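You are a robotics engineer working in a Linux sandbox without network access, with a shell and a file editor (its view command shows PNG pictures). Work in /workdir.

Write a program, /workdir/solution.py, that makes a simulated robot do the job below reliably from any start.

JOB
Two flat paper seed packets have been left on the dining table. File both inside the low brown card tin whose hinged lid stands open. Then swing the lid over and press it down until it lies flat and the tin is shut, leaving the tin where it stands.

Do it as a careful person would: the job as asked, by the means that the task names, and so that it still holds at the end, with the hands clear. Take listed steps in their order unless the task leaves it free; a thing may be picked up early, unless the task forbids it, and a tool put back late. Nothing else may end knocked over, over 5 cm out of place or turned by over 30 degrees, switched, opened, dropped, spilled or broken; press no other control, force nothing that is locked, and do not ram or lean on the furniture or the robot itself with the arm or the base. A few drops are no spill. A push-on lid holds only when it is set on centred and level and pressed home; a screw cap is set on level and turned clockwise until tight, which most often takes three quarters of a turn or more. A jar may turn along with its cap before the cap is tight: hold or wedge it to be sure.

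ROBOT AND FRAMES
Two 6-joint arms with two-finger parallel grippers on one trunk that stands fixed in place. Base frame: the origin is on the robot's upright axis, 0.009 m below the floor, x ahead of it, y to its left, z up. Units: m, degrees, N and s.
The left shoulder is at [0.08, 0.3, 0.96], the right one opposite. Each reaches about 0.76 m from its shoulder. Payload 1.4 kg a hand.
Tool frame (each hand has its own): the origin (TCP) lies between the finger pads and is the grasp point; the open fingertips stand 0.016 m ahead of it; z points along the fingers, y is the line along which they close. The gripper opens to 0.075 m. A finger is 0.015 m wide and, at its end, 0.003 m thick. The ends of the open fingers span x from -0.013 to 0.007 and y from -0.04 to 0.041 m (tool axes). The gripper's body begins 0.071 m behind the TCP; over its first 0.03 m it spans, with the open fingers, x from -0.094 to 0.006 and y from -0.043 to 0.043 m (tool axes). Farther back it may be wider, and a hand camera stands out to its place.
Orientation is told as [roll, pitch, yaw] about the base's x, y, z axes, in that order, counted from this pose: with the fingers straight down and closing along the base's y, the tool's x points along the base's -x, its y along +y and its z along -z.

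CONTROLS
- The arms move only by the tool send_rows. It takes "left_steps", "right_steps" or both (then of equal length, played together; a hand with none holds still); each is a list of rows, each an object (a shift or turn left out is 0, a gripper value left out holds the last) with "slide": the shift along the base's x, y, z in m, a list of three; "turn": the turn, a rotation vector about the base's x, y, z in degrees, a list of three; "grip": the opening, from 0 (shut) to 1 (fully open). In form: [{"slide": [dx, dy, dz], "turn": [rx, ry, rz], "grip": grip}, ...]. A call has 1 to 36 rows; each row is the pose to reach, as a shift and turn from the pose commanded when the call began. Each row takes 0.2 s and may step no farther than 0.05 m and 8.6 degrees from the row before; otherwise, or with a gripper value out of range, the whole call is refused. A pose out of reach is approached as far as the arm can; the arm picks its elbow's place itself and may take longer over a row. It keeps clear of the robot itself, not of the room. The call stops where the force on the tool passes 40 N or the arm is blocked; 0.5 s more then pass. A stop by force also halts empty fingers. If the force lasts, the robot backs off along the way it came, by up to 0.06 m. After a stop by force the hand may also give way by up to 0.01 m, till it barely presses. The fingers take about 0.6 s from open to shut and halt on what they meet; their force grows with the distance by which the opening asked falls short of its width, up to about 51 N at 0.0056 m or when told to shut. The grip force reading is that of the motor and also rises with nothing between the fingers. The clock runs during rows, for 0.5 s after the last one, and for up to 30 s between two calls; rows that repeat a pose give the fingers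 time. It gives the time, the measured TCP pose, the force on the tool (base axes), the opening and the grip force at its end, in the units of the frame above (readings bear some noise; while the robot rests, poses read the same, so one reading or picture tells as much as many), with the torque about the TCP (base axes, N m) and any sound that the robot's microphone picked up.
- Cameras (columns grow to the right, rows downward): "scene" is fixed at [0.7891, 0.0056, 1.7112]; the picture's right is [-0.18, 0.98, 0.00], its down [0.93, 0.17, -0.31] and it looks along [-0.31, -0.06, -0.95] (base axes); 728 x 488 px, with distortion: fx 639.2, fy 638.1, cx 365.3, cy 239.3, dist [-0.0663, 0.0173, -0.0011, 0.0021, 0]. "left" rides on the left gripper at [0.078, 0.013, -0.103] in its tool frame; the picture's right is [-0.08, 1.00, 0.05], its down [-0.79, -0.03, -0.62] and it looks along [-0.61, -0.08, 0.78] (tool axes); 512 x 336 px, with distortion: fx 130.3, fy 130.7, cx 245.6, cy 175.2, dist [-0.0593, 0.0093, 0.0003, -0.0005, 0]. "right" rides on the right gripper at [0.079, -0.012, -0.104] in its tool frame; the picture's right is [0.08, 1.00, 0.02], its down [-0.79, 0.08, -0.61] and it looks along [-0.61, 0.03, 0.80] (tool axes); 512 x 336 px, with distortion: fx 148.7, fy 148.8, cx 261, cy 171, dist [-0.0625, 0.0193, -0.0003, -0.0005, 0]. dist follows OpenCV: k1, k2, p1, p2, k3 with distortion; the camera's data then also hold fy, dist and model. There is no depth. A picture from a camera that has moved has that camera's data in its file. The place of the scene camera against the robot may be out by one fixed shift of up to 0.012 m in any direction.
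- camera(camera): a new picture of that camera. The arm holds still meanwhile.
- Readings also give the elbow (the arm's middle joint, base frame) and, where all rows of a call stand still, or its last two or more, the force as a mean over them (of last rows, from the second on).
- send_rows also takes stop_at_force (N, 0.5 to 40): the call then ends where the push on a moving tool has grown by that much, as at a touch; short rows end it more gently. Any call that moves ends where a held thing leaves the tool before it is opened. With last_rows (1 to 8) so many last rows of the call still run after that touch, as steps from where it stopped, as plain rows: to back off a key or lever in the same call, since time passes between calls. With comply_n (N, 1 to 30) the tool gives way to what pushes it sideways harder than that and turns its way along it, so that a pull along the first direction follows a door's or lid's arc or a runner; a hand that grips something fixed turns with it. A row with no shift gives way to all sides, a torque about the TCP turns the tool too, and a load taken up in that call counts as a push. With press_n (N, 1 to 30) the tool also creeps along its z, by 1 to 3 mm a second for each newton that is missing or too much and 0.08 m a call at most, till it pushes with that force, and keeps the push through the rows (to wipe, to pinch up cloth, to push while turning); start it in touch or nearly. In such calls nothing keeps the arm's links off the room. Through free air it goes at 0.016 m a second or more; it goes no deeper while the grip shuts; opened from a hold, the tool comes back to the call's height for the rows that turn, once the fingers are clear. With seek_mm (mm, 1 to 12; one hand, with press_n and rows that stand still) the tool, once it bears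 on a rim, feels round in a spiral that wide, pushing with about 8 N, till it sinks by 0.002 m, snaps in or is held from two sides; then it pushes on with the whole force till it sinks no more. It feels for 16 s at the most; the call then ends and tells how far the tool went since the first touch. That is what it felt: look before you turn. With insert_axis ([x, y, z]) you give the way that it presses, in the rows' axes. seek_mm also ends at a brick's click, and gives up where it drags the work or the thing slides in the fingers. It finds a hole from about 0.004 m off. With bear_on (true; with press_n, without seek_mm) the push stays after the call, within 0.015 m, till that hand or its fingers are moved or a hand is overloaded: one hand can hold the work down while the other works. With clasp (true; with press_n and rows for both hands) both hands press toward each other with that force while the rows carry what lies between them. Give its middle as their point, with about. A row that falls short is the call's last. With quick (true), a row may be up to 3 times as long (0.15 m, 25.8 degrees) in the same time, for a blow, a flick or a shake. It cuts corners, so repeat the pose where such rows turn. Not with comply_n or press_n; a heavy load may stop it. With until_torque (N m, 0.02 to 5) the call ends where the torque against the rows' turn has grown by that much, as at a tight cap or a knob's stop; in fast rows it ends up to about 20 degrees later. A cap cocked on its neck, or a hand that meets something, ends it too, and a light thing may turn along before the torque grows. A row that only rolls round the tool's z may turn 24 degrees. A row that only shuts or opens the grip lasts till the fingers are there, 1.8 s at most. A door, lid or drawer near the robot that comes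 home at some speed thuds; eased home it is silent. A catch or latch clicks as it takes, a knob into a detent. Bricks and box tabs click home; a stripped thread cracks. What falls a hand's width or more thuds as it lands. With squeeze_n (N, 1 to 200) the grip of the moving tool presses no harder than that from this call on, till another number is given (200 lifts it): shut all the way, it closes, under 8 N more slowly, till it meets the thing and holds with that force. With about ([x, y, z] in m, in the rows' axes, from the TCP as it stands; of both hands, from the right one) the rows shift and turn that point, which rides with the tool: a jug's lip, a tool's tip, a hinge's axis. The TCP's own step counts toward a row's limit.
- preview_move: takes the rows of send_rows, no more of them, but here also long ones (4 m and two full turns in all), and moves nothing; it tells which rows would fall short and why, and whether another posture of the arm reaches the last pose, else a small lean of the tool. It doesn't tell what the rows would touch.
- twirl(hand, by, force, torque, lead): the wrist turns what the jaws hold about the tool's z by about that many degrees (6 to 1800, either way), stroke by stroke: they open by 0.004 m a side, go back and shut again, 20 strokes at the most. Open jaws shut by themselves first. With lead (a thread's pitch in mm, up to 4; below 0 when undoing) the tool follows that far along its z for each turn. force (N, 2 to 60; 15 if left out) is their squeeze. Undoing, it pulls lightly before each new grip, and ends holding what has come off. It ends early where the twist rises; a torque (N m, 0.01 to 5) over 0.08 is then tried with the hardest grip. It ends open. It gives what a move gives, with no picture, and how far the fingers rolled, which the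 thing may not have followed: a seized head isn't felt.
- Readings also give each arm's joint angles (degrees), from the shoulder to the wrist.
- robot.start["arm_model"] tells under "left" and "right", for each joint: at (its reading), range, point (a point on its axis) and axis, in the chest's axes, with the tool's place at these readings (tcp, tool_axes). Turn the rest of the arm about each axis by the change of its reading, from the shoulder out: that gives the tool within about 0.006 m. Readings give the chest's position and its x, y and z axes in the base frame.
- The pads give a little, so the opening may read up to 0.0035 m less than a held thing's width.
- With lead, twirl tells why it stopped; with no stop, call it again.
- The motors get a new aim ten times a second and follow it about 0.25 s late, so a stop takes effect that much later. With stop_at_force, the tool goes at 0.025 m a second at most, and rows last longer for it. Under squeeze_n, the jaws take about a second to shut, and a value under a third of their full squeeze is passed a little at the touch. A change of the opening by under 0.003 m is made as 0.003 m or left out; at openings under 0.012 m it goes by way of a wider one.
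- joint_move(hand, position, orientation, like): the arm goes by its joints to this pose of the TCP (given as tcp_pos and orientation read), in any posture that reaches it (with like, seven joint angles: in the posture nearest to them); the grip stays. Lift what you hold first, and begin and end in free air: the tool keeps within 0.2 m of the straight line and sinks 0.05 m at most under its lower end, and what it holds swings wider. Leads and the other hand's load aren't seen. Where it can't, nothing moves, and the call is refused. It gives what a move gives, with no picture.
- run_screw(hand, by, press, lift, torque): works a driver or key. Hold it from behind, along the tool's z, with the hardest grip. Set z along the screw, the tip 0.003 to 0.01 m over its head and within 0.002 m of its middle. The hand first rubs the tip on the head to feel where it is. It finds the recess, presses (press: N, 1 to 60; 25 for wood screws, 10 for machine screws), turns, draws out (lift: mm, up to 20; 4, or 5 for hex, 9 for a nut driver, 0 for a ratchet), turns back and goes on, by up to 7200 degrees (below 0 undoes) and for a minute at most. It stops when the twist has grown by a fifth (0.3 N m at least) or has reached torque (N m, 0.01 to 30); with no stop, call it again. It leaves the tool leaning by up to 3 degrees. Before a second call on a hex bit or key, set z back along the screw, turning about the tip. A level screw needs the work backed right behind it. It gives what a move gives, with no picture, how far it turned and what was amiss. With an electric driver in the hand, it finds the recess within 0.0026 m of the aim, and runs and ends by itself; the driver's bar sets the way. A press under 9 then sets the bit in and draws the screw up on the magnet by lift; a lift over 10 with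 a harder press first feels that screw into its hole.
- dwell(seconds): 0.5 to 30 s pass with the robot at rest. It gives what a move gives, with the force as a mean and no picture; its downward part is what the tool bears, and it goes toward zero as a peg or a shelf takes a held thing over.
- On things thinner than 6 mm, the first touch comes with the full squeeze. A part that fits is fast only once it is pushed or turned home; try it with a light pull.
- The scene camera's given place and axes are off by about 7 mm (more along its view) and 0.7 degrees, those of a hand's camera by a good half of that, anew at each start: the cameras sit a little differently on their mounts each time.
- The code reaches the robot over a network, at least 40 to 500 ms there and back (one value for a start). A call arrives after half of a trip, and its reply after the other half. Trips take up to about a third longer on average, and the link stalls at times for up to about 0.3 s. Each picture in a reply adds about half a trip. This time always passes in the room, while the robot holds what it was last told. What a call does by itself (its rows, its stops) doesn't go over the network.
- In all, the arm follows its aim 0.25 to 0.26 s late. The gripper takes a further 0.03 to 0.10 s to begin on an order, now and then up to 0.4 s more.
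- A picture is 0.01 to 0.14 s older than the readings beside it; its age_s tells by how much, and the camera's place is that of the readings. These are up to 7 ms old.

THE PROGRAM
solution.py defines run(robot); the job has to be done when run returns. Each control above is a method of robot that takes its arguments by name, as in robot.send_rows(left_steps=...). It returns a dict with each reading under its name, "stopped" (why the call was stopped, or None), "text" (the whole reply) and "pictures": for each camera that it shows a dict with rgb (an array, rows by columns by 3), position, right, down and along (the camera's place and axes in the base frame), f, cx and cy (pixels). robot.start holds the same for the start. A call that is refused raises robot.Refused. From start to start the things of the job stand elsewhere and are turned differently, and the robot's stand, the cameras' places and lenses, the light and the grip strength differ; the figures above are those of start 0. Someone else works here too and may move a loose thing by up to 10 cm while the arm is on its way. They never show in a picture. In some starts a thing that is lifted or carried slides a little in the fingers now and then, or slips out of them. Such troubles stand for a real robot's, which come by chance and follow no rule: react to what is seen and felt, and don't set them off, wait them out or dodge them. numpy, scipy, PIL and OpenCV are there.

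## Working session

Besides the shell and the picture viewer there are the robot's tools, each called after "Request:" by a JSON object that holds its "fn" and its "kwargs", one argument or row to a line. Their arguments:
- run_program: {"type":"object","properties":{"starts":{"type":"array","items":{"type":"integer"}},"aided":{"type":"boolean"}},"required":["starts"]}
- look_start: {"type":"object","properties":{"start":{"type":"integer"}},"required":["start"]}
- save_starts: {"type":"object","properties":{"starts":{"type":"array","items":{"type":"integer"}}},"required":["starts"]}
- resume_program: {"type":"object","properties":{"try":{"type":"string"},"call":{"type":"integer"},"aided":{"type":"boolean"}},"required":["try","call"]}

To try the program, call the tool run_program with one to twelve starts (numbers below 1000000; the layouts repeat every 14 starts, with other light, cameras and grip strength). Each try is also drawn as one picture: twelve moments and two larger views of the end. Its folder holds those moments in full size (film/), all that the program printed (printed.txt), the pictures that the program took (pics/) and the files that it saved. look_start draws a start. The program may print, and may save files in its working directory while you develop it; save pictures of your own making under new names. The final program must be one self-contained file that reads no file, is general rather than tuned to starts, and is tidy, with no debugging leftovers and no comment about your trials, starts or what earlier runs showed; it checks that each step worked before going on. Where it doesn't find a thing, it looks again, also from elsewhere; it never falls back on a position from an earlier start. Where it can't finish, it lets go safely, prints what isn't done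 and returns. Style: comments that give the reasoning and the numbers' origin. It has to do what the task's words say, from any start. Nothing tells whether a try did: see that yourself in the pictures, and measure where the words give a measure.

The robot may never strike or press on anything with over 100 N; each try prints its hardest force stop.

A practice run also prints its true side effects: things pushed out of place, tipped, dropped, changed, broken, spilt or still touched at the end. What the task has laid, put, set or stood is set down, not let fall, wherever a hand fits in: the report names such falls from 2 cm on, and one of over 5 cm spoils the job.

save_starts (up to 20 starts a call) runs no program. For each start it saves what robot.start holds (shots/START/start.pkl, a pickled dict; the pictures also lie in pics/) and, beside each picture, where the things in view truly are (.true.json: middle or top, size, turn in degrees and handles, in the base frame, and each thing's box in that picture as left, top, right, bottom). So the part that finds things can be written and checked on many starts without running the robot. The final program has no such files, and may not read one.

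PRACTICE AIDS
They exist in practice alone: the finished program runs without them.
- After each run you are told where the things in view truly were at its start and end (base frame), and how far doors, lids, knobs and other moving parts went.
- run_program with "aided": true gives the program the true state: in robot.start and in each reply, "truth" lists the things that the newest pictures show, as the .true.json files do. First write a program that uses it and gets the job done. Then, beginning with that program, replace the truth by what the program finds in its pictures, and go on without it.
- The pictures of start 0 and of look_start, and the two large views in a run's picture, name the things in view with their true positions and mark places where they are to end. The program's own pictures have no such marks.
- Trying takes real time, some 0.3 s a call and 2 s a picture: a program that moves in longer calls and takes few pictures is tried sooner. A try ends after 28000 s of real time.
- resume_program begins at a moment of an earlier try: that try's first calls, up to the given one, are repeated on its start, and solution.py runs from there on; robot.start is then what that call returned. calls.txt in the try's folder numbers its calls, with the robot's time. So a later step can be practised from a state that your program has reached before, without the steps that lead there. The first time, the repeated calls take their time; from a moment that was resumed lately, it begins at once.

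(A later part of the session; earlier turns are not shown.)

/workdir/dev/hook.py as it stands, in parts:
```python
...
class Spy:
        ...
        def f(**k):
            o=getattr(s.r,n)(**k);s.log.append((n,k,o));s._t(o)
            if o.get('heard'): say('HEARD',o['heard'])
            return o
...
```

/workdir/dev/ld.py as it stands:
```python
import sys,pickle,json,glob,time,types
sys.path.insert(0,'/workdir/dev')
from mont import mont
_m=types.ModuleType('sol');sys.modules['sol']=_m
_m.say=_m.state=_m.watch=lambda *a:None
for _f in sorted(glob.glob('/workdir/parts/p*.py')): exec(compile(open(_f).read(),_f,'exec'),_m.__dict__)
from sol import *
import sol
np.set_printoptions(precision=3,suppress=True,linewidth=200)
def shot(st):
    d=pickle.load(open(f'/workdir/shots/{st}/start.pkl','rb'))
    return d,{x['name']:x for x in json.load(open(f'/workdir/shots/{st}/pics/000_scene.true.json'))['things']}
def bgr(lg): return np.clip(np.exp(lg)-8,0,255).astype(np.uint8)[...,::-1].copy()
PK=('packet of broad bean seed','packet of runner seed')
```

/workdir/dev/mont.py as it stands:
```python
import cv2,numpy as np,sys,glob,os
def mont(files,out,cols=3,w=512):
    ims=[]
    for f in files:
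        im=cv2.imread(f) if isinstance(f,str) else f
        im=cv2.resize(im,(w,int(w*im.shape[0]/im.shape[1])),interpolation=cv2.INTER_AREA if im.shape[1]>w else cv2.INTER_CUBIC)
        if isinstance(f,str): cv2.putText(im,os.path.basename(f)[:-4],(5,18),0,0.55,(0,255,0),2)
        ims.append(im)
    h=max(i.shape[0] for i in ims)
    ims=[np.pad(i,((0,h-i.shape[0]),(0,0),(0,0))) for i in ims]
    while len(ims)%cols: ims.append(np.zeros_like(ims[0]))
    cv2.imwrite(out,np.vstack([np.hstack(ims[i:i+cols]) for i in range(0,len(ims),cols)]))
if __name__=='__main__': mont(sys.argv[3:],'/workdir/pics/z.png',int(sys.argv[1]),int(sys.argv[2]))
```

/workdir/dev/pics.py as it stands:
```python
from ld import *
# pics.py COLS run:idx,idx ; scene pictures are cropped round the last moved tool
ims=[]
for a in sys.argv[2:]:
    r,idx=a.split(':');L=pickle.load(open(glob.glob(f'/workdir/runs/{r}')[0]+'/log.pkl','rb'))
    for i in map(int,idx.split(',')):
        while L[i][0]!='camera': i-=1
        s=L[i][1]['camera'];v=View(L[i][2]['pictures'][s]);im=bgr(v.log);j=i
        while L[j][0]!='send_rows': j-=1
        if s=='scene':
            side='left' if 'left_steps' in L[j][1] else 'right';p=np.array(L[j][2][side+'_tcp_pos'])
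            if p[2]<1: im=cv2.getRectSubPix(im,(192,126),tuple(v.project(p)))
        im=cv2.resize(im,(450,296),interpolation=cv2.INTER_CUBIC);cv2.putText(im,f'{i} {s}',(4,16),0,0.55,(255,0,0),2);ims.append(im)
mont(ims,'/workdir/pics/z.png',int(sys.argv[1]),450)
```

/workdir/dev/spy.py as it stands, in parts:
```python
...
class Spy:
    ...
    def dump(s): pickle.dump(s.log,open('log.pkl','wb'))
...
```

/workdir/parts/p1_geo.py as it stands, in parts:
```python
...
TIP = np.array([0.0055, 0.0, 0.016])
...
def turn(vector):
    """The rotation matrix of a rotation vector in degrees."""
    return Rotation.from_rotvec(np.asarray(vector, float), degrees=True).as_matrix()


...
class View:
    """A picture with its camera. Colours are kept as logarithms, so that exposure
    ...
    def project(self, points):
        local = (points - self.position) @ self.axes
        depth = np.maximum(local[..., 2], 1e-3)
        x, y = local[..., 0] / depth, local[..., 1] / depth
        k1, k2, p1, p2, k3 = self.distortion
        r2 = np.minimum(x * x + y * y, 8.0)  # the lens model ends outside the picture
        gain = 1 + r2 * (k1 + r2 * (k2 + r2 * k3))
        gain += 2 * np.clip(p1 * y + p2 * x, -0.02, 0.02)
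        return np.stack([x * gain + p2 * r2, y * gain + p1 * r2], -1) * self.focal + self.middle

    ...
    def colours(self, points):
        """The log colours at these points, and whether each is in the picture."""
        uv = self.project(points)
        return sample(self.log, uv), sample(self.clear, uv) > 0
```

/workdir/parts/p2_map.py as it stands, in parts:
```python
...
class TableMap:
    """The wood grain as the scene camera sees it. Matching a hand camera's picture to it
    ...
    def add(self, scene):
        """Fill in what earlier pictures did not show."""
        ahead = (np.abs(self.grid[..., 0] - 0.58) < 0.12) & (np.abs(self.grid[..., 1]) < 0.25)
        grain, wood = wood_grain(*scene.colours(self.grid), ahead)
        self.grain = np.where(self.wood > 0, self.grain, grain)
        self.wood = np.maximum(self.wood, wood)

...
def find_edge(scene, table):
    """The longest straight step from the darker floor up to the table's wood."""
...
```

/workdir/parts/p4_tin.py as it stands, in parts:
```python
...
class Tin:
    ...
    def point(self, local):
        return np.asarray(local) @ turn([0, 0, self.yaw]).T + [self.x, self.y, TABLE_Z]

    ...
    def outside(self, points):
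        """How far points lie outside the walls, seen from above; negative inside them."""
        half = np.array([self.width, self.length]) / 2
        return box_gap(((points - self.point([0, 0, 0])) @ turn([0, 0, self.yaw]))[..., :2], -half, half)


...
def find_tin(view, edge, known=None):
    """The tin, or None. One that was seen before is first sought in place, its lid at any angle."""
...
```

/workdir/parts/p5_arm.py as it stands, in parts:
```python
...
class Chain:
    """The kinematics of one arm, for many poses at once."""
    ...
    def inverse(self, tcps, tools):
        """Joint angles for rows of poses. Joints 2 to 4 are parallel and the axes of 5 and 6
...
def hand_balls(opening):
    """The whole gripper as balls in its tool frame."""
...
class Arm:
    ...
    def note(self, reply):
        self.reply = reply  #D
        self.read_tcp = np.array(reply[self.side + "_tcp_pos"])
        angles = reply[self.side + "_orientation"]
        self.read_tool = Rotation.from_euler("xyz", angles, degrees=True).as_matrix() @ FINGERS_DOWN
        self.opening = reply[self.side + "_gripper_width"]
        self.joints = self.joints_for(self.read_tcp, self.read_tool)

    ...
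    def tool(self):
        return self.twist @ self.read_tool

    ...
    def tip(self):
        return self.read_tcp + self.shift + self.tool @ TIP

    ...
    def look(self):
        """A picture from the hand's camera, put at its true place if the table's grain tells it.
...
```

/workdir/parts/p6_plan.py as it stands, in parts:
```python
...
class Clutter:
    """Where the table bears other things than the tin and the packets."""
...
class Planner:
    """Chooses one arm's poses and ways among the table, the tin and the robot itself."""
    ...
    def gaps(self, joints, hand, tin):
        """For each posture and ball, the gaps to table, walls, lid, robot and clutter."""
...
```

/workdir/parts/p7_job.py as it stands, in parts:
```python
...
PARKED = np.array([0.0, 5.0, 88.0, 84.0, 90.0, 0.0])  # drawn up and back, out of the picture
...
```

```bash
cd /workdir && cat > dev/tinmv.py <<'E'
from ld import *
for r in sorted(glob.glob(f'/workdir/runs/{sys.argv[1]}*/log.pkl')):
    L=pickle.load(open(r,'rb'));last=None;out=[]
    for i,(n,k,o) in enumerate(L):
        for t in o.get('truth',[]):
            if t['name']=='recipes tin':
                c=np.array(t['centre'])
                if last is not None and norm(c-last[1])>0.0008: out.append('%d-%d:%s'%(last[0],i,((c-last[1])*1000).round().astype(int)))
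                last=i,c
    print(r.split('/')[-2],*out)
E
python dev/tinmv.py 015; for s in 1 12; do echo == $s; grep -v -e track -e drag -e press runs/015_start$s/out.txt | cut -c1-190; done
```

```text
015_start1 101-102:[ 0 -2  0] 102-103:[-1 -2  0] 103-104:[-1 -4  0] 104-105:[  0 -11   0]
015_start10
015_start12 104-105:[-1  1  0] 106-107:[-1  1  0] 107-108:[-1  1  0]
015_start2 124-125:[11 25  0] 146-147:[3 1 0] 147-148:[0 1 0] 158-159:[2 0 0] 161-162:[0 1 0] 174-175:[ 1 -1  0] 181-182:[1 0 0] 183-184:[4 1 0]
015_start3
015_start4
015_start7 77-78:[0 1 0] 91-92:[21 46  0] 108-109:[ 7 -3  0]
== 1
3   tin 0.94 T[0.644 0.047 -90.3 0.160 100.0]
3 survey E[5.3 0.369 [-0.368 0.208]] filed 0 False [P[0.500 0.213 158 0.74] P[0.473 -0.087 281 0.74]]
3 plan right cost 0.18 [-75.6 90.0 90.0 -1.7 -0.666 0.003 0.002 -0.000]
19 plan left cost 1.70 [-0.157 -86.2 20.8 -1.1 0.086]
24   look left True [39 39] True [2.0 -0.180 1.4]
28 gripped tip [-5 -161 2] w2.0 10.0 F [0 1 3]  rel [40 -19 15] z [4 12 1 1 8]
30 lifted tip [80 -160 99] w2.0 9.8 F [-1 -1 -3]  rel [25 -38 17] z [82 109 92 45 63] exp [28 0 14] [92 111 87 106]
30 plan left cost 1.33 [-58.7 35.1 46.9 -0.000 -0.005]
33   look left True [23 23] True [-8.9 -7.4 2.8]
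36   look left False None True None
38 down tip [281 -31 48] w2.0 9.5 F [6 -2 -2]  rel [35 -18 20] z [32 23 31 44 7] exp [28 0 14] [47 74 -1 26]
42 out tip [268 -5 131] w25.1 0.000 F [0 -1 -2]  rel [75 -93 91] z [7 6 8 5 11]
43 empty tip [268 -5 132] w0.0 0.000 F [2 -1 -2]  rel [76 -94 92] z [7 6 8 5 11]
46   tin 0.92 T[0.644 0.047 -90.0 0.160 101.5]
46   changed 1158
46 survey  filed 1 False [P[0.500 0.213 158 0.74]]
46 plan left cost 0.14 [-86.5 90.0 90.0 -0.986 -0.316 -0.033 -0.004 0.000]
62 plan right cost 3.62 [0.161 84.4 16.5 1.4 0.079]
71 gripped tip [-6 168 2] w2.0 11.7 F [0 -1 2]  rel [32 7 19] z [4 1 9 7 2]
73 lifted tip [72 168 100] w2.0 11.6 F [-2 -2 -2]  rel [19 27 23] z [83 95 106 62 48] exp [25 0 14] [94 109 93 108]
73 plan right cost 3.21 [8.6 35.0 -52.5 -0.010 -0.037]
78   look right True [33 38] True [0.520 -1.2 1.8]
80 down tip [258 5 46] w2.0 11.8 F [2 0 2]  rel [28 5 19] z [33 68 22 7 47] exp [25 0 14] [3 31 43 72]
84 out tip [229 1 123] w24.9 0.100 F [0 -1 -3]  rel [68 67 93] z [8 8 6 7 8]
85 empty tip [229 1 125] w0.0 0.100 F [0 -1 -2]  rel [69 69 94] z [8 8 6 7 8]
88   tin 0.92 T[0.644 0.048 -90.1 0.160 101.7]
88   changed 778
88 survey  filed 2 False []
89 plan right cost 0.05 [50.3 20.5 44.8 0.092 0.000 0.000]
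96 swung tip [277 9 127] w0.0 39.3 F [-1 0 -3]  lid 16.9 [0.650 0.044 0.769] 0
99   tin 0.96 T[0.644 0.046 -90.0 0.161 19.5]
99 survey  filed 2 False []
99 plan left cost 0.60 [-24.6 51.0 -8.3]
106 HEARD click
111   tin 0.63 T[0.644 0.036 -92.1 0.164 -4.8]
111 survey  filed 2 False []
== 12
3   tin 0.96 T[0.576 -0.065 71.5 0.156 104.3]
3 survey E[-6.4 0.328 [-0.320 0.336]] filed 0 False [P[0.516 -0.257 50 0.81] P[0.441 0.082 171 0.76]]
3 plan left cost 0.17 [-101.8 90.0 90.0 0.759 -0.634 -0.017 0.052 0.000]
19 plan right cost 1.72 [0.253 90.1 23.5 -4.1 0.092]
28 gripped tip [-5 257 2] w2.0 10.5 F [0 0 0]  rel [33 15 15] z [5 2 12 8 2]
30 lifted tip [87 255 100] w2.0 10.6 F [0 0 -2]  rel [22 33 18] z [85 94 111 65 70] exp [23 0 11] [86 107 94 115]
30 plan right cost 1.07 [82.5 35.0 -48.0 -0.014 -0.000]
34   look right True [19 19] True [-4.8 5.9 6.5]
37   look right True [33 34] True [-0.145 -2.1 -1.0]
39 down tip [251 8 42] w2.0 10.5 F [0 0 -1]  rel [30 5 14] z [34 38 65 26 14] exp [23 0 11] [-2 27 44 72]
43 out tip [248 -23 125] w25.0 0.200 F [0 0 -1]  rel [79 68 90] z [8 6 6 8 10]
44 empty tip [249 -23 127] w0.0 0.100 F [3 0 -2]  rel [79 71 91] z [8 6 6 8 10]
47   tin 0.95 T[0.576 -0.065 71.6 0.156 104.6]
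47   changed 779
47 survey  filed 1 False [P[0.516 -0.257 50 0.81]]
47 plan right cost 0.26 [99.8 90.0 90.0 -1.4 0.464 0.054 0.019 0.000]
65 plan right cost 2.09 [-0.280 -83.9 18.8 3.4 0.043]
69   look right True [33 34] True [0.374 0.321 0.668]
73 gripped tip [-5 -283 4] w1.8 24.8 F [-1 0 0]  rel [32 4 20] z [5 8 10 3 3]
75 lifted tip [37 -284 102] w1.7 24.6 F [0 1 -2]  rel [19 -15 20] z [85 64 108 94 49] exp [26 0 15] [94 111 97 114]
75 plan right cost 1.22 [60.9 44.0 54.6 -0.015 -0.024]
78   look right True [15 15] True [-0.061 -0.034 -3.5]
81   look right True [26 26] True [-0.351 -3.1 -2.0]
83 down tip [284 -2 51] w1.7 24.9 F [-5 0 1]  rel [26 -15 15] z [40 48 7 33 46] exp [26 0 15] [44 78 7 41]
87 out tip [272 -26 125] w24.7 0.000 F [6 1 -2]  rel [51 -74 98] z [13 20 8 12 25]
88 empty tip [272 -26 128] w0.0 0.000 F [1 -1 -1]  rel [52 -76 100] z [13 20 8 12 25]
91   tin 0.94 T[0.576 -0.065 71.6 0.156 104.6]
91   changed 540
91 survey  filed 2 False []
92 plan left cost 0.05 [-65.3 26.6 -52.5 0.089 -0.000 0.000]
94   look left True [28 28] True [6.3 1.6 -6.2]
99 swung tip [248 -19 128] w0.0 44.1 F [-7 2 -2]  lid 16.2 [0.588 -0.063 0.778] 0
102   tin 0.96 T[0.575 -0.064 71.7 0.156 18.6]
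102 survey  filed 2 False []
102 plan right cost 0.10 [24.0 65.8 2.9]
109 HEARD click
114   tin 0.94 T[0.571 -0.062 69.8 0.157 7.5]
114 survey  filed 2 False []
```

```bash
cd /workdir && for s in 1 12 3 4 10; do echo == $s; tail -n 12 runs/015_start$s/out.txt | grep -e press -e plan -e ' tin ' | cut -c1-130 | sed 's/w0.0 [0-9.]* //'; done; echo == 2;  grep -v -e track -e drag -e ' tin ' -e ' out ' runs/015_start2/out.txt | cut -c1-150 | awk '$1<132'
```

```text
== 1
88   tin 0.92 T[0.644 0.048 -90.1 0.160 101.7]
89 plan right cost 0.05 [50.3 20.5 44.8 0.092 0.000 0.000]
99   tin 0.96 T[0.644 0.046 -90.0 0.161 19.5]
99 plan left cost 0.60 [-24.6 51.0 -8.3]
106 press 4 tip [283 28 59] F [-4 2 7] click lid 0.000 [0.648 0.025 0.769] 0
111   tin 0.63 T[0.644 0.036 -92.1 0.164 -4.8]
== 12
92 plan left cost 0.05 [-65.3 26.6 -52.5 0.089 -0.000 0.000]
102   tin 0.96 T[0.575 -0.064 71.7 0.156 18.6]
102 plan right cost 0.10 [24.0 65.8 2.9]
109 press 4 tip [242 -39 56] F [-8 -3 6] click lid 0.700 [0.585 -0.060 0.778] 0
114   tin 0.94 T[0.571 -0.062 69.8 0.157 7.5]
== 3
92   tin 0.90 T[0.551 -0.165 -54.7 0.155 102.7]
93 plan right cost 0.05 [59.5 19.7 84.0 0.088 0.000 0.000]
103   tin 0.92 T[0.552 -0.165 -54.3 0.155 22.1]
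103 plan right cost 0.00 [36.6 77.1 4.0]
110 press 4 tip [239 -69 55] F [6 2 7] click lid -0.000 [0.557 -0.163 0.782] 0
115   tin 0.93 T[0.552 -0.165 -54.3 0.156 -1.5]
== 4
109 plan right cost 0.54 [63.6 0.704 46.2 0.090 -0.057 10.5]
119   tin 0.96 T[0.627 -0.058 -1.4 0.160 14.8]
119 plan right cost 0.31 [24.5 60.6 -0.686]
126 press 4 tip [190 -11 57] F [-2 1 7]  lid 0.900 [0.624 -0.059 0.783] 0
127 press 8 tip [188 -9 54] F [-2 -2 11] click lid -0.000 [0.624 -0.059 0.783] 0
132   tin 0.85 T[0.629 -0.058 -1.5 0.160 -0.025]
== 10
138 plan right cost 0.05 [80.5 15.0 60.2 0.086 -0.000 0.622]
148   tin 0.99 T[0.528 -0.102 -10.9 0.154 21.2]
148 plan right cost 0.00 [25.9 80.1 23.8]
155 press 4 tip [187 -47 56] F [-2 -2 8] click lid -0.000 [0.520 -0.089 0.782] 0
160   tin 0.91 T[0.527 -0.102 -10.8 0.156 6.4]
== 2
3 survey E[1.3 0.297 [-0.392 0.400]] filed 0 False [P[0.409 -0.137 208 0.81] P[0.398 0.226 353 0.74]]
3 plan left cost 0.10 [15.8 90.0 90.0 -0.777 -0.489 0.002 -0.001 -0.000]
7 SETBACK the packet is no longer where it was
9 survey  filed 0 False [P[0.409 -0.137 208 0.81] P[0.384 0.299 352 0.75]]
9 plan left cost 0.09 [-173.4 90.0 90.0 0.546 -0.093 -0.006 -0.003 0.000]
27 plan right cost 1.75 [0.272 94.8 33.0 -10.0 0.094]
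36 gripped tip [-8 277 -1] w2.1 9.4 F [-1 -3 2]  rel [41 41 0] z [4 3 -3 14 7]
38 lifted tip [88 276 95] w2.1 7.1 F [-4 -6 1]  rel [26 58 5] z [84 89 113 68 53] exp [29 0 10] [115 86 104 76]
38 plan right cost 0.97 [9.6 35.0 -49.2 -0.014 0.000]
40   look right False [10 14] True None
43   look right False [11 12] True None
45 down tip [249 -20 45] w2.1 6.5 F [0 -1 2]  rel [48 12 18] z [44 55 30 31 37] exp [29 0 10] [72 41 31 0]
50 empty tip [221 -23 127] w0.0 0.100 F [1 1 -2]  rel [108 89 91] z [7 8 7 11 5]
53   changed 673
53 survey  filed 1 False [P[0.409 -0.137 208 0.81]]
53 plan right cost 0.13 [63.5 90.0 90.0 -0.474 0.556 0.007 0.007 0.000]
75 plan left cost 2.35 [-0.209 -93.6 33.0 -9.1 0.088]
80   look left True [35 35] True [-2.4 0.643 -0.676]
84 gripped tip [-9 -213 -5] w2.1 7.8 F [0 2 2]  rel [23 8 8] z [3 9 -12 3 15]
86 lifted tip [82 -214 97] w2.1 7.6 F [-1 0 -2]  rel [18 -12 15] z [85 70 111 84 53] exp [24 0 12] [106 78 115 86]
86 plan left cost 1.08 [-21.6 55.5 62.3 -0.020 -0.032]
93 down tip [238 -75 34] w2.1 8.6 F [0 2 0]  rel [23 -1 8] z [31 6 35 58 19] exp [24 0 12] [45 1 63 20]
98 empty tip [217 -68 124] w0.3 0.000 F [1 0 -2]  rel [39 -44 113] z [8 8 8 22 10]
99 plan left cost 2.35 [-0.209 -93.6 33.0 -9.1 0.088]
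108 plan right cost 0.24 [56.0 46.7 144.3 0.292]
111 plan right cost -0.00 [112.9 68.3 180.0 0.268]
114 plan left cost 0.01 [-63.0 65.5 -165.3 0.244]
115 plan right cost 0.20 [56.4 49.0 145.3 0.300]
118 plan right cost -0.00 [-15.4 68.3 -180.0 0.282]
123 plan left cost 0.01 [-64.5 65.2 -167.5 0.225]
124 plan right cost 0.20 [54.6 50.1 141.8 0.286]
126   look right True [39 39] True [-15.8 24.5 2.9]
127 plan right cost -0.00 [119.4 68.3 180.0 0.235]
130 plan left cost 0.01 [-64.3 65.3 -167.3 0.227]
131 survey  filed 1 False [P[0.472 -0.069 107 0.00]]
131 plan right cost 0.27 [32.6 81.0 92.0 -1.7 -0.228 -0.022 -0.018 -0.000]
```

```bash
cd /workdir && echo == 7;  grep -v -e track -e drag -e ' tin ' -e ' out ' runs/015_start7/out.txt | cut -c1-140 | awk '$1<122'; echo == 10; grep -B4 -A1 'out of reach' runs/015_start10/out.txt | cut -c1-140;  python dev/pics.py 4 015_start2:123,126 015_start7:78,88,91,92 015_start1:101,103
```

```text
== 7
3 survey E[-41.3 0.253 [-0.048 0.656]] filed 0 False [P[0.405 -0.224 151 0.79] P[0.567 0.132 304 0.71]]
3 plan left cost 0.19 [-21.0 72.1 73.5 -0.951 -0.373 0.006 0.024 0.001]
15 survey  filed 0 False [P[0.405 -0.224 151 0.79] P[0.565 0.134 303 0.77]]
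15 plan left cost 0.20 [-19.8 70.7 70.6 -1.1 -0.742 -0.006 -0.019 -0.000]
26   look left True [31 32] True [0.343 -0.364 -0.203]
31 plan right cost 1.19 [0.558 89.0 22.8 -0.454 0.061]
35   look right True [23 23] True [1.2 0.023 -1.5]
42 survey  filed 0 False [P[0.405 -0.224 151 0.79] P[0.570 0.240 315 0.74]]
42 plan left cost 0.19 [-6.5 73.8 64.1 -0.967 -0.431 0.004 -0.010 0.006]
53   look left True [24 24] True [0.905 -0.435 0.157]
55   look left True [24 24] True [-0.322 -0.075 0.123]
59 plan left cost 1.26 [0.608 40.8 22.1 -18.3 0.092]
63   look left False None True None
67 gripped tip [-8 609 1] w1.9 10.5 F [0 0 2]  rel [-12 3 34] z [6 1 3 18 10]
69 lifted tip [82 608 97] w1.9 10.6 F [-2 2 -2]  rel [-6 -18 29] z [85 68 91 114 69] exp [-13 0 31] [113 89 106 81]
69 plan left cost 0.53 [-49.3 39.2 32.3 -0.014 0.002]
71   look left True [51 51] True [2.5 3.8 5.6]
74   look left False None True None
76 down tip [78 279 24] w1.9 11.1 F [0 0 2]  rel [-11 -3 33] z [25 8 47 45 7] exp [-13 0 31] [52 5 48 1]
81 empty tip [49 283 107] w0.0 0.100 F [1 -1 -2]  rel [46 -42 108] z [7 6 6 6 5]
84   changed 1033
84 survey  filed 1 False [P[0.405 -0.224 151 0.79]]
84 plan right cost 0.36 [34.7 89.9 84.9 -1.4 0.877 0.004 -0.025 -0.073]
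93   look right True [72 74] True [2.1 -4.7 -1.9]
100 plan left cost 2.26 [0.167 -42.9 15.5 0.891 0.074]
104   look left False None True None
108 gripped tip [-15 165 -4] w1.9 12.4 F [-2 4 2]  rel [-18 -10 36] z [2 3 3 -2 2]
110 lifted tip [68 164 105] w1.9 12.2 F [0 1 -3]  rel [-11 18 34] z [86 60 111 103 50] exp [-19 0 37] [96 87 111 101]
110 plan left cost 0.84 [-13.4 55.1 -41.4 -0.000 -0.002]
113   new red 417
114 plan left cost 2.26 [0.167 -42.9 15.5 0.891 0.074]
== 10
77   track P[0.294 -0.290 540 0.72] 0.012
81 gripped tip [-6 -267 1] w2.0 10.6 F [-1 1 2]  rel [21 7 10] z [4 9 12 1 4]
83 lifted tip [93 -265 95] w2.0 10.1 F [-3 4 0]  rel [15 -8 17] z [83 74 106 82 51] exp [21 0 10] [107 80 112 86]
83 plan left cost 1.11 [-34.9 55.8 59.6 -0.016 0.014]
83 SETBACK a pose is out of reach
84 plan left cost 2.13 [-0.260 -93.7 30.0 -8.6 0.098]
```

View /workdir/pics/z.png

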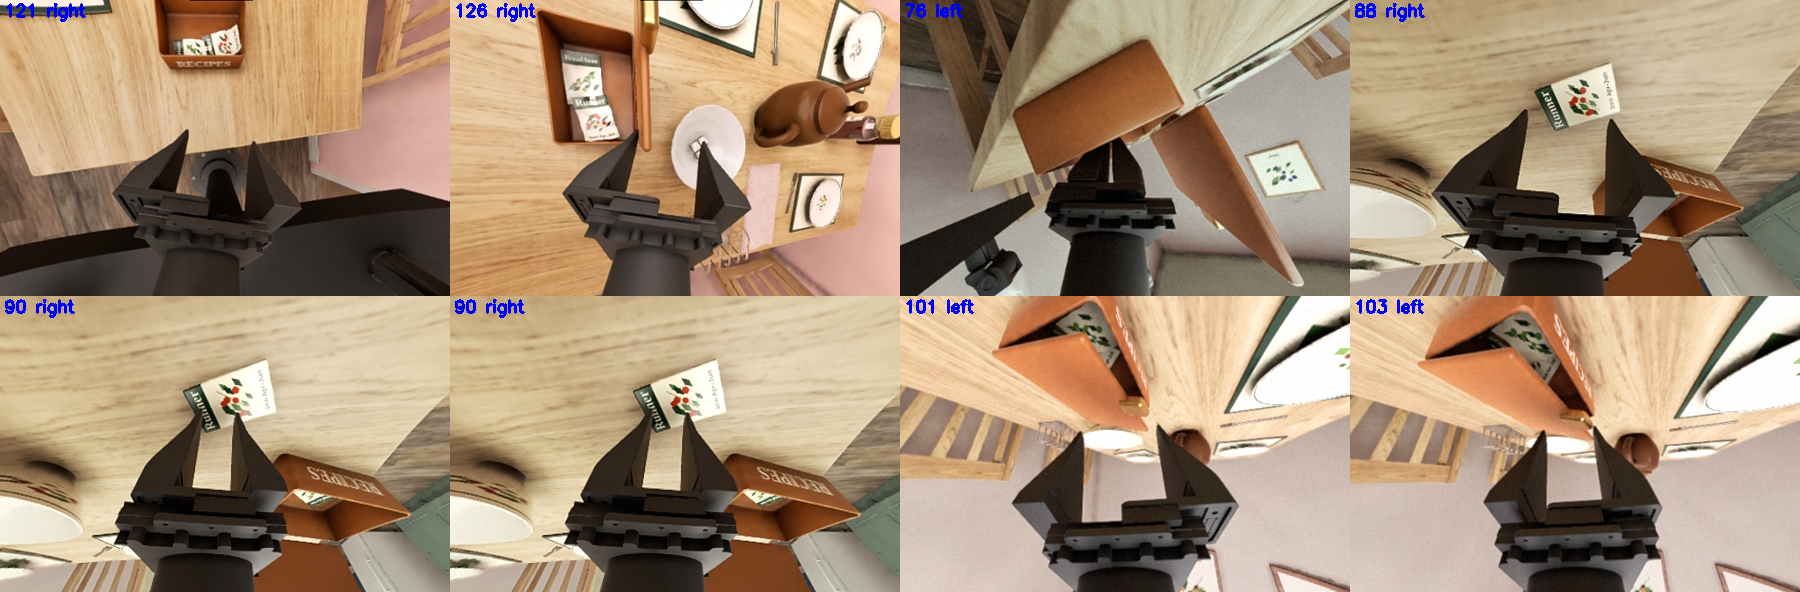

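```bash
cd /workdir && cat > dev/path.py <<'E'
from ld import *
def paths(L):
    """commanded poses per call"""
    A={s:Arm(None,L[0][2],s,None) for s in ('left','right')};out={}
    for i,(n,k,o) in enumerate(L):
        if n!='send_rows': continue
        s='left' if 'left_steps' in k else 'right';a=A[s];c=a.command
        P=[(c[0]+r['slide'],turn(r['turn'])@c[1]) for r in k[s+'_steps']];w0=a.opening;a.note(o)
        a.command=(a.read_tcp,a.read_tool) if o['stopped'] else P[-1]
        out[i]=(a,np.array([c[0]]+[p[0] for p in P]),np.array([c[1]]+[p[1] for p in P]),w0,a.opening)
    return A,out
if __name__=='__main__':
  for arg in sys.argv[1:]:
    r,i=arg.split(':');i=int(i);L=pickle.load(open(f'/workdir/runs/{r}/log.pkl','rb'));A,P=paths(L);a,tc,tl,w0,w=P[i]
    v=View(L[3][2]['pictures']['scene']);M=TableMap(v);e=find_edge(v,M);t=find_tin(v,e);T={x['name']:x for x in L[3][2]['truth']}['recipes tin']
    a.shift=np.r_[t.x-T['centre'][0],t.y-T['centre'][1],0.75-T['foot_top_z'][0]]
    o=[x for x in A.values() if x is not a][0];o.joints=PARKED
    pl=Planner(a,o,e,t,Clutter(v,e,[],[]),[]);g=pl.gaps(a.chain.inverse(tc,tl),hand_balls(w),t)
    print(arg,a.side,w,L[i][2][a.side+'_force'],L[i][2].get('heard'),(L[i][2][a.side+'_tcp_pos']-tc[-1])*1000)
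    for k,n in ((1,'walls'),(2,'lid')): print(n,(g[k].min(1)*1000).round().astype(int),np.unravel_index(g[k].argmin(),g[k].shape))
    for j in (i-1,i): print([(x['name'][-10:],x['centre'],x.get('turn')) for x in L[j][2].get('truth',[])])
E
python dev/path.py 015_start7:92 015_start2:125 015_start7:109; python dev/pics.py 4 015_start7:93,104,108,110
```

```text
015_start7:92 right 0.0295 [-1.7, -3.1, 2.7] None [ 2.117 -3.392  5.863]
walls [38 37 43 42 41 39 36 33 30 27 25 23 21 21 21 21 21 21 21 20 18 16 16 16 15 15 15 15 15 16 16 16 16 16] (np.int64(24), np.int64(27))
lid [67 66 65 64 63 61 59 58 56 54 53 52 51 51 50 49 49 50 50 51 51 50 50 50 50 51 51 52 52 52 53 53 53 53] (np.int64(16), np.int64(6))
[(' bean seed', [0.441, -0.011, 0.748], None), ('ecipes tin', [0.45, -0.021, 0.768], None), ('unner seed', [0.418, -0.215, 0.744], None), ('es tin lid', [0.51, 0.003, 0.861], None), ('sugar lump', [0.669, -0.333, 0.761], None), ('sugar lump', [0.689, -0.324, 0.761], None), ('sugar bowl', [0.683, -0.337, 0.773], None), ('sugar lump', [0.677, -0.35, 0.761], None), ('sugar lump', [0.697, -0.342, 0.761], None), ('toast rack', [0.625, -0.492, 0.772], None)]
[(' bean seed', [0.468, 0.037, 0.748], None), ('ecipes tin', [0.471, 0.025, 0.768], None), ('unner seed', [0.355, -0.077, 0.743], None), ('es tin lid', [0.536, 0.019, 0.861], None), ('sugar lump', [0.669, -0.333, 0.761], None), ('sugar lump', [0.689, -0.324, 0.761], None), ('sugar bowl', [0.683, -0.337, 0.773], None), ('sugar lump', [0.677, -0.35, 0.761], None), ('sugar lump', [0.697, -0.342, 0.761], None)]
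015_start2:125 right 0.0749 [-1.8, -0.8, 1.0] None [ 0.238 -2.046  6.122]
walls [316 307 301 290 277 262 246 231 217 206 194 183 160 139 119 103  91  83  77  73  70  68  68] (np.int64(22), np.int64(23))
lid [289 280 275 267 257 245 223 195 165 135 106  80  59  45  44  22   6   7   8   6   7   6   5] (np.int64(22), np.int64(22))
[(' bean seed', [0.516, 0.016, 0.761], None), ('ecipes tin', [0.539, -0.009, 0.78], None), ('unner seed', [0.526, -0.048, 0.763], None), ('es tin lid', [0.593, -0.014, 0.868], None)]
[(' bean seed', [0.522, 0.036, 0.761], None), ('ecipes tin', [0.55, 0.016, 0.78], None), ('unner seed', [0.545, -0.024, 0.763], None), ('es tin lid', [0.607, 0.023, 0.868], None), ('sugar lump', [0.729, -0.053, 0.775], None), ('sugar bowl', [0.743, -0.055, 0.787], None), ('sugar lump', [0.743, -0.069, 0.775], None), ('sugar lump', [0.744, -0.04, 0.775], None), ('sugar lump', [0.757, -0.057, 0.775], None), ('toast rack', [0.827, -0.278, 0.786], None), ('teapot lid', [0.951, 0.039, 0.884], None), ('teapot', [0.954, 0.041, 0.814], None), ('tea plate', [0.736, 0.277, 0.77], None), ('place mat', [0.736, 0.277, 0.757], None), ('sed napkin', [0.988, -0.214, 0.756], None), ('cake fork', [0.935, 0.251, 0.757], None)]
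015_start7:109 left 0.0019 [-0.4, 1.3, -2.7] None [-1.818  3.042 -6.446]
walls [13 13 14 12 11 11 14 10  4  2  4  7 13 20 26 32 36 40 42 43] (np.int64(9), np.int64(28))
lid [72 74 75 74 73 71 68 66 59 53 49 45 42 40 35 31 27 25 23 23] (np.int64(19), np.int64(6))
[(' bean seed', [0.468, 0.037, 0.748], None), ('ecipes tin', [0.471, 0.025, 0.768], None), ('unner seed', [0.324, -0.038, 0.743], None), ('es tin lid', [0.536, 0.019, 0.861], None), ('sugar lump', [0.669, -0.333, 0.761], None)]
[(' bean seed', [0.474, 0.034, 0.748], None), ('ecipes tin', [0.478, 0.022, 0.768], None), ('unner seed', [0.378, -0.087, 0.827], None), ('es tin lid', [0.543, 0.017, 0.861], None), ('sugar lump', [0.669, -0.333, 0.761], None), ('sugar lump', [0.689, -0.324, 0.761], None), ('sugar bowl', [0.683, -0.337, 0.773], None), ('sugar lump', [0.677, -0.35, 0.761], None), ('sugar lump', [0.697, -0.342, 0.761], None)]
```

View /workdir/pics/z.png

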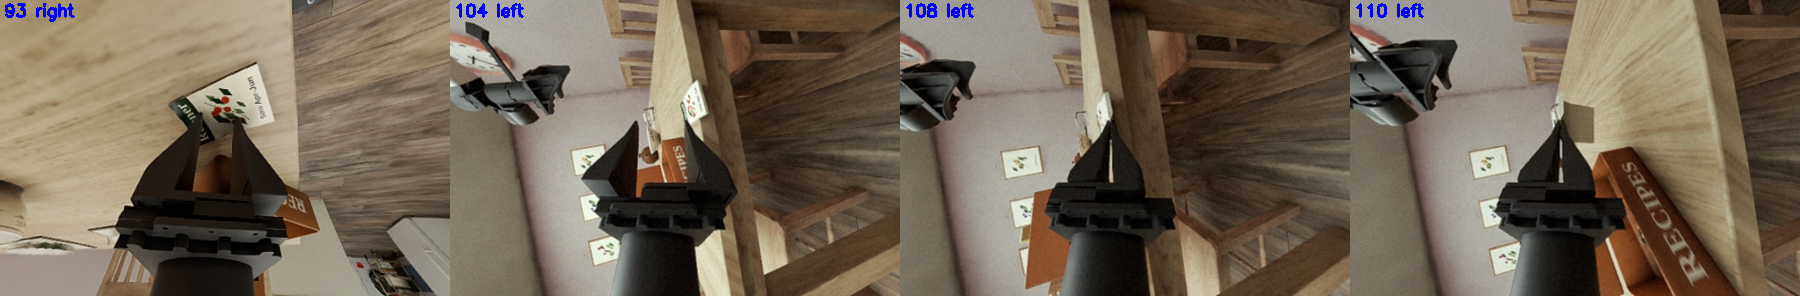

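```bash
cd /workdir && cat > dev/fing.py <<'E'
from ld import *
C=[]
for r in glob.glob('/workdir/runs/0*/log.pkl'):
    if int(r.split('/')[-2][:3])<int(sys.argv[1]): continue
    L=pickle.load(open(r,'rb'))
    if 'arm_model' not in L[0][2]: continue
    A={s:Arm.__new__(Arm) for s in ('left','right')}
    for s,a in A.items(): a.side=s;a.chain=Chain(L[0][2],s);a.note(L[0][2])
    for i,(n,k,o) in enumerate(L):
        if 'left_tcp_pos' in o:
            for a in A.values(): a.note(o)
        for cam,p in o.get('pictures',{}).items():
            for s,a in A.items():
                if cam==s: continue
                d=np.array(p['position'])-a.read_tcp;c=abs(d@a.read_tool[:,1])/norm(d)
                if c>0.8:
                    v=View(p)
                    if v.colours(a.read_tcp[None,None])[1].all(): C.append((c,v.focal[0]/norm(d),r.split('/')[-2],i,cam,v,a.read_tcp,a.read_tool,a.opening))
C=[c for c in C if c[1]>400];C.sort(key=lambda c:-c[0]);ims=[]
for c in C[:6]:
    print(c[:5],c[8]);v,tcp,tool=c[5:8]
    z,x=np.meshgrid(np.arange(-0.18,0.04,0.0005),np.arange(-0.12,0.12,0.0005),indexing='ij')
    im=bgr(v.colours(tcp+np.stack([x,0*x,z],-1)@tool.T)[0]);im=np.uint8(255*(im/255.)**0.6)
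    for b in hand_balls(0): cv2.circle(im,(int((b[0]+0.12)*2000),int((b[2]+0.18)*2000)),int(b[3]*2000),(0,255,0),1)
    ims.append(im)
mont(ims,'/workdir/pics/z.png',3,480)
E
python dev/fing.py 5
```

```text
(np.float64(0.9994519242291614), np.float64(433.8764020209866), '010_start5', 4, 'right') 0.075
(np.float64(0.999189370292786), np.float64(424.25533443276146), '010_start5', 2, 'right') 0.075
(np.float64(0.9988309378958139), np.float64(439.8517547841518), '010_start5', 9, 'right') 0.075
(np.float64(0.9987761098055786), np.float64(436.6464297040491), '010_start5', 6, 'right') 0.075
(np.float64(0.9977645279438648), np.float64(439.89686611129224), '010_start5', 11, 'right') 0.075
(np.float64(0.9459730571832842), np.float64(653.2068497482271), '015_start4', 112, 'scene') 0.0
```

View /workdir/pics/z.png

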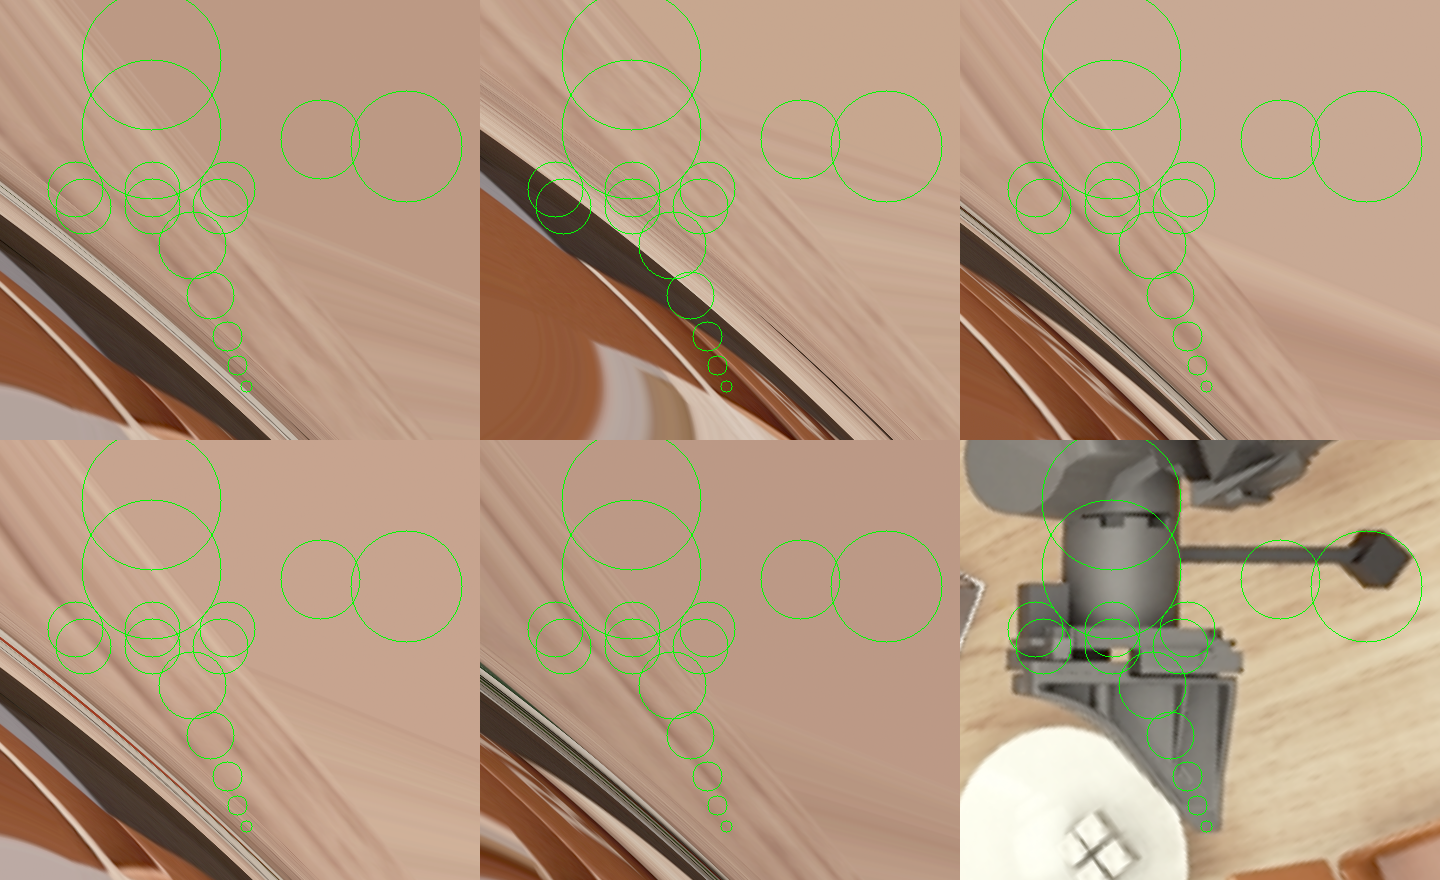

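```bash
cd /workdir && python - <<'E'
p='parts/p1_geo.py';s=open(p).read()
s=s.replace('''        gain = 1 + r2 * (k1 + r2 * (k2 + r2 * k3))
''','''        gain = np.maximum(1 + r2 * (k1 + r2 * (k2 + r2 * k3)), 0.5)
''')
open(p,'w').write(s)
E
cat > dev/rim.py <<'E'
from ld import *
import matplotlib;matplotlib.use('Agg');import matplotlib.pyplot as plt
class Lk:
    def view(s,c): return View(s.o['pictures'][c])
pts=[]
for r in sorted(glob.glob('/workdir/runs/01[345]*/log.pkl')):
    L=pickle.load(open(r,'rb'));lk=Lk();M=TableMap(View(L[0][2]['pictures']['scene']));A={s:Arm(lk,L[0][2],s,M) for s in ('left','right')};e=t=None
    for i,(n,k,o) in enumerate(L[:125]):
        if n=='send_rows':
            for a in A.values(): a.note(o)
        for x in o.get('truth',[]):
            if x['name']=='recipes tin': T=x
        if n=='camera' and k['camera']=='scene':
            if t is None: v=View(o['pictures']['scene']);M.add(v);e=find_edge(v,M);t=find_tin(v,e);T0=T
        elif t:
            a=A[k.get('camera') or ('left' if 'left_steps' in k else 'right')]
            if n=='camera' and t.outside(a.tip)<0.12: lk.o=o;a.look()
            if t.outside(a.tip)<0.07 and a.tip[2]<0.805 and a.opening>0.001:
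                d=np.array(T['centre'])-T0['centre'];tt=replace(t,x=t.x+d[0],y=t.y+d[1],yaw=t.yaw+T['yaw']-T0['yaw'])
                u=np.linspace(-.5,.5,100);h=np.full(100,.5);rim=np.vstack([np.c_[u,h],np.c_[u,-h],np.c_[h,u],np.c_[-h,u]])*[t.width,t.length]
                p=(tt.point(np.c_[rim,np.full(400,t.height)])-a.tip)@a.tool+TIP;p[:,1]=np.abs(p[:,1])-a.opening/2
                pts.append((r.split('/')[-2],i,p))
pickle.dump(pts,open('/tmp/rim.pkl','wb'))
E
python - <<'E'
import pickle
L=pickle.load(open('/workdir/runs/015_start7/log.pkl','rb'));print([x for x in L[3][2]['truth'] if x['name']=='recipes tin']);print(L[0][2]['pictures']['right']['dist'])
L=pickle.load(open('/workdir/runs/010_start5/log.pkl','rb'));print(L[0][2]['pictures']['right']['dist'])
import matplotlib
E
sed -i '/matplotlib/d' dev/rim.py; python dev/rim.py && python - <<'E'
import sys;sys.path.insert(0,'/workdir/dev')
from ld import *
im=np.full((560,800,3),255,np.uint8);f=lambda x,z:(int((x+0.11)*5000),int((z+0.085)*5000))
for b in hand_balls(0): cv2.circle(im,f(b[0],b[2]),int(b[3]*5000),(0,200,0),1)
cv2.polylines(im,[np.array([f(-0.005,0.016),f(-0.094,-0.058)])],0,(0,0,0),1)
cv2.polylines(im,[np.array([f(-0.005,0.016),f(-0.031,-0.017),f(-0.05,-0.036),f(-0.094,-0.057)])],0,(0,0,0),1)
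for r,i,p in pickle.load(open('/tmp/rim.pkl','rb')):
    m=(p[:,1]>-0.002)&(p[:,1]<0.004+0.3*(0.016-p[:,2]))&(p[:,2]<0.02)
    for q in p[m]: cv2.circle(im,f(q[0],q[2]),2,(0,0,255) if r=='015_start7' and i>90 else (255,0,0),-1)
    if m.any(): q=p[m][np.argmin(np.abs(p[m][:,0]+0.02))];cv2.putText(im,r[1:3]+'.'+r[9:]+':%d'%i,f(q[0],q[2]),0,0.35,(0,0,0),1)
cv2.imwrite('/workdir/pics/z.png',im)
E
```

```text
[{'name': 'recipes tin', 'centre': [0.45, -0.022, 0.768], 'size': [0.17, 0.117, 0.053], 'yaw': -68.0, 'tilt': 0, 'foot_top_z': [0.741, 0.794]}]
[-0.0778  0.037  -0.0001  0.0013  0.    ]
[-0.0592 -0.013   0.0003 -0.0012  0.    ]Traceback (most recent call last):
  File "<stdin>", line 4, in <module>
ModuleNotFoundError: No module named 'matplotlib'
```

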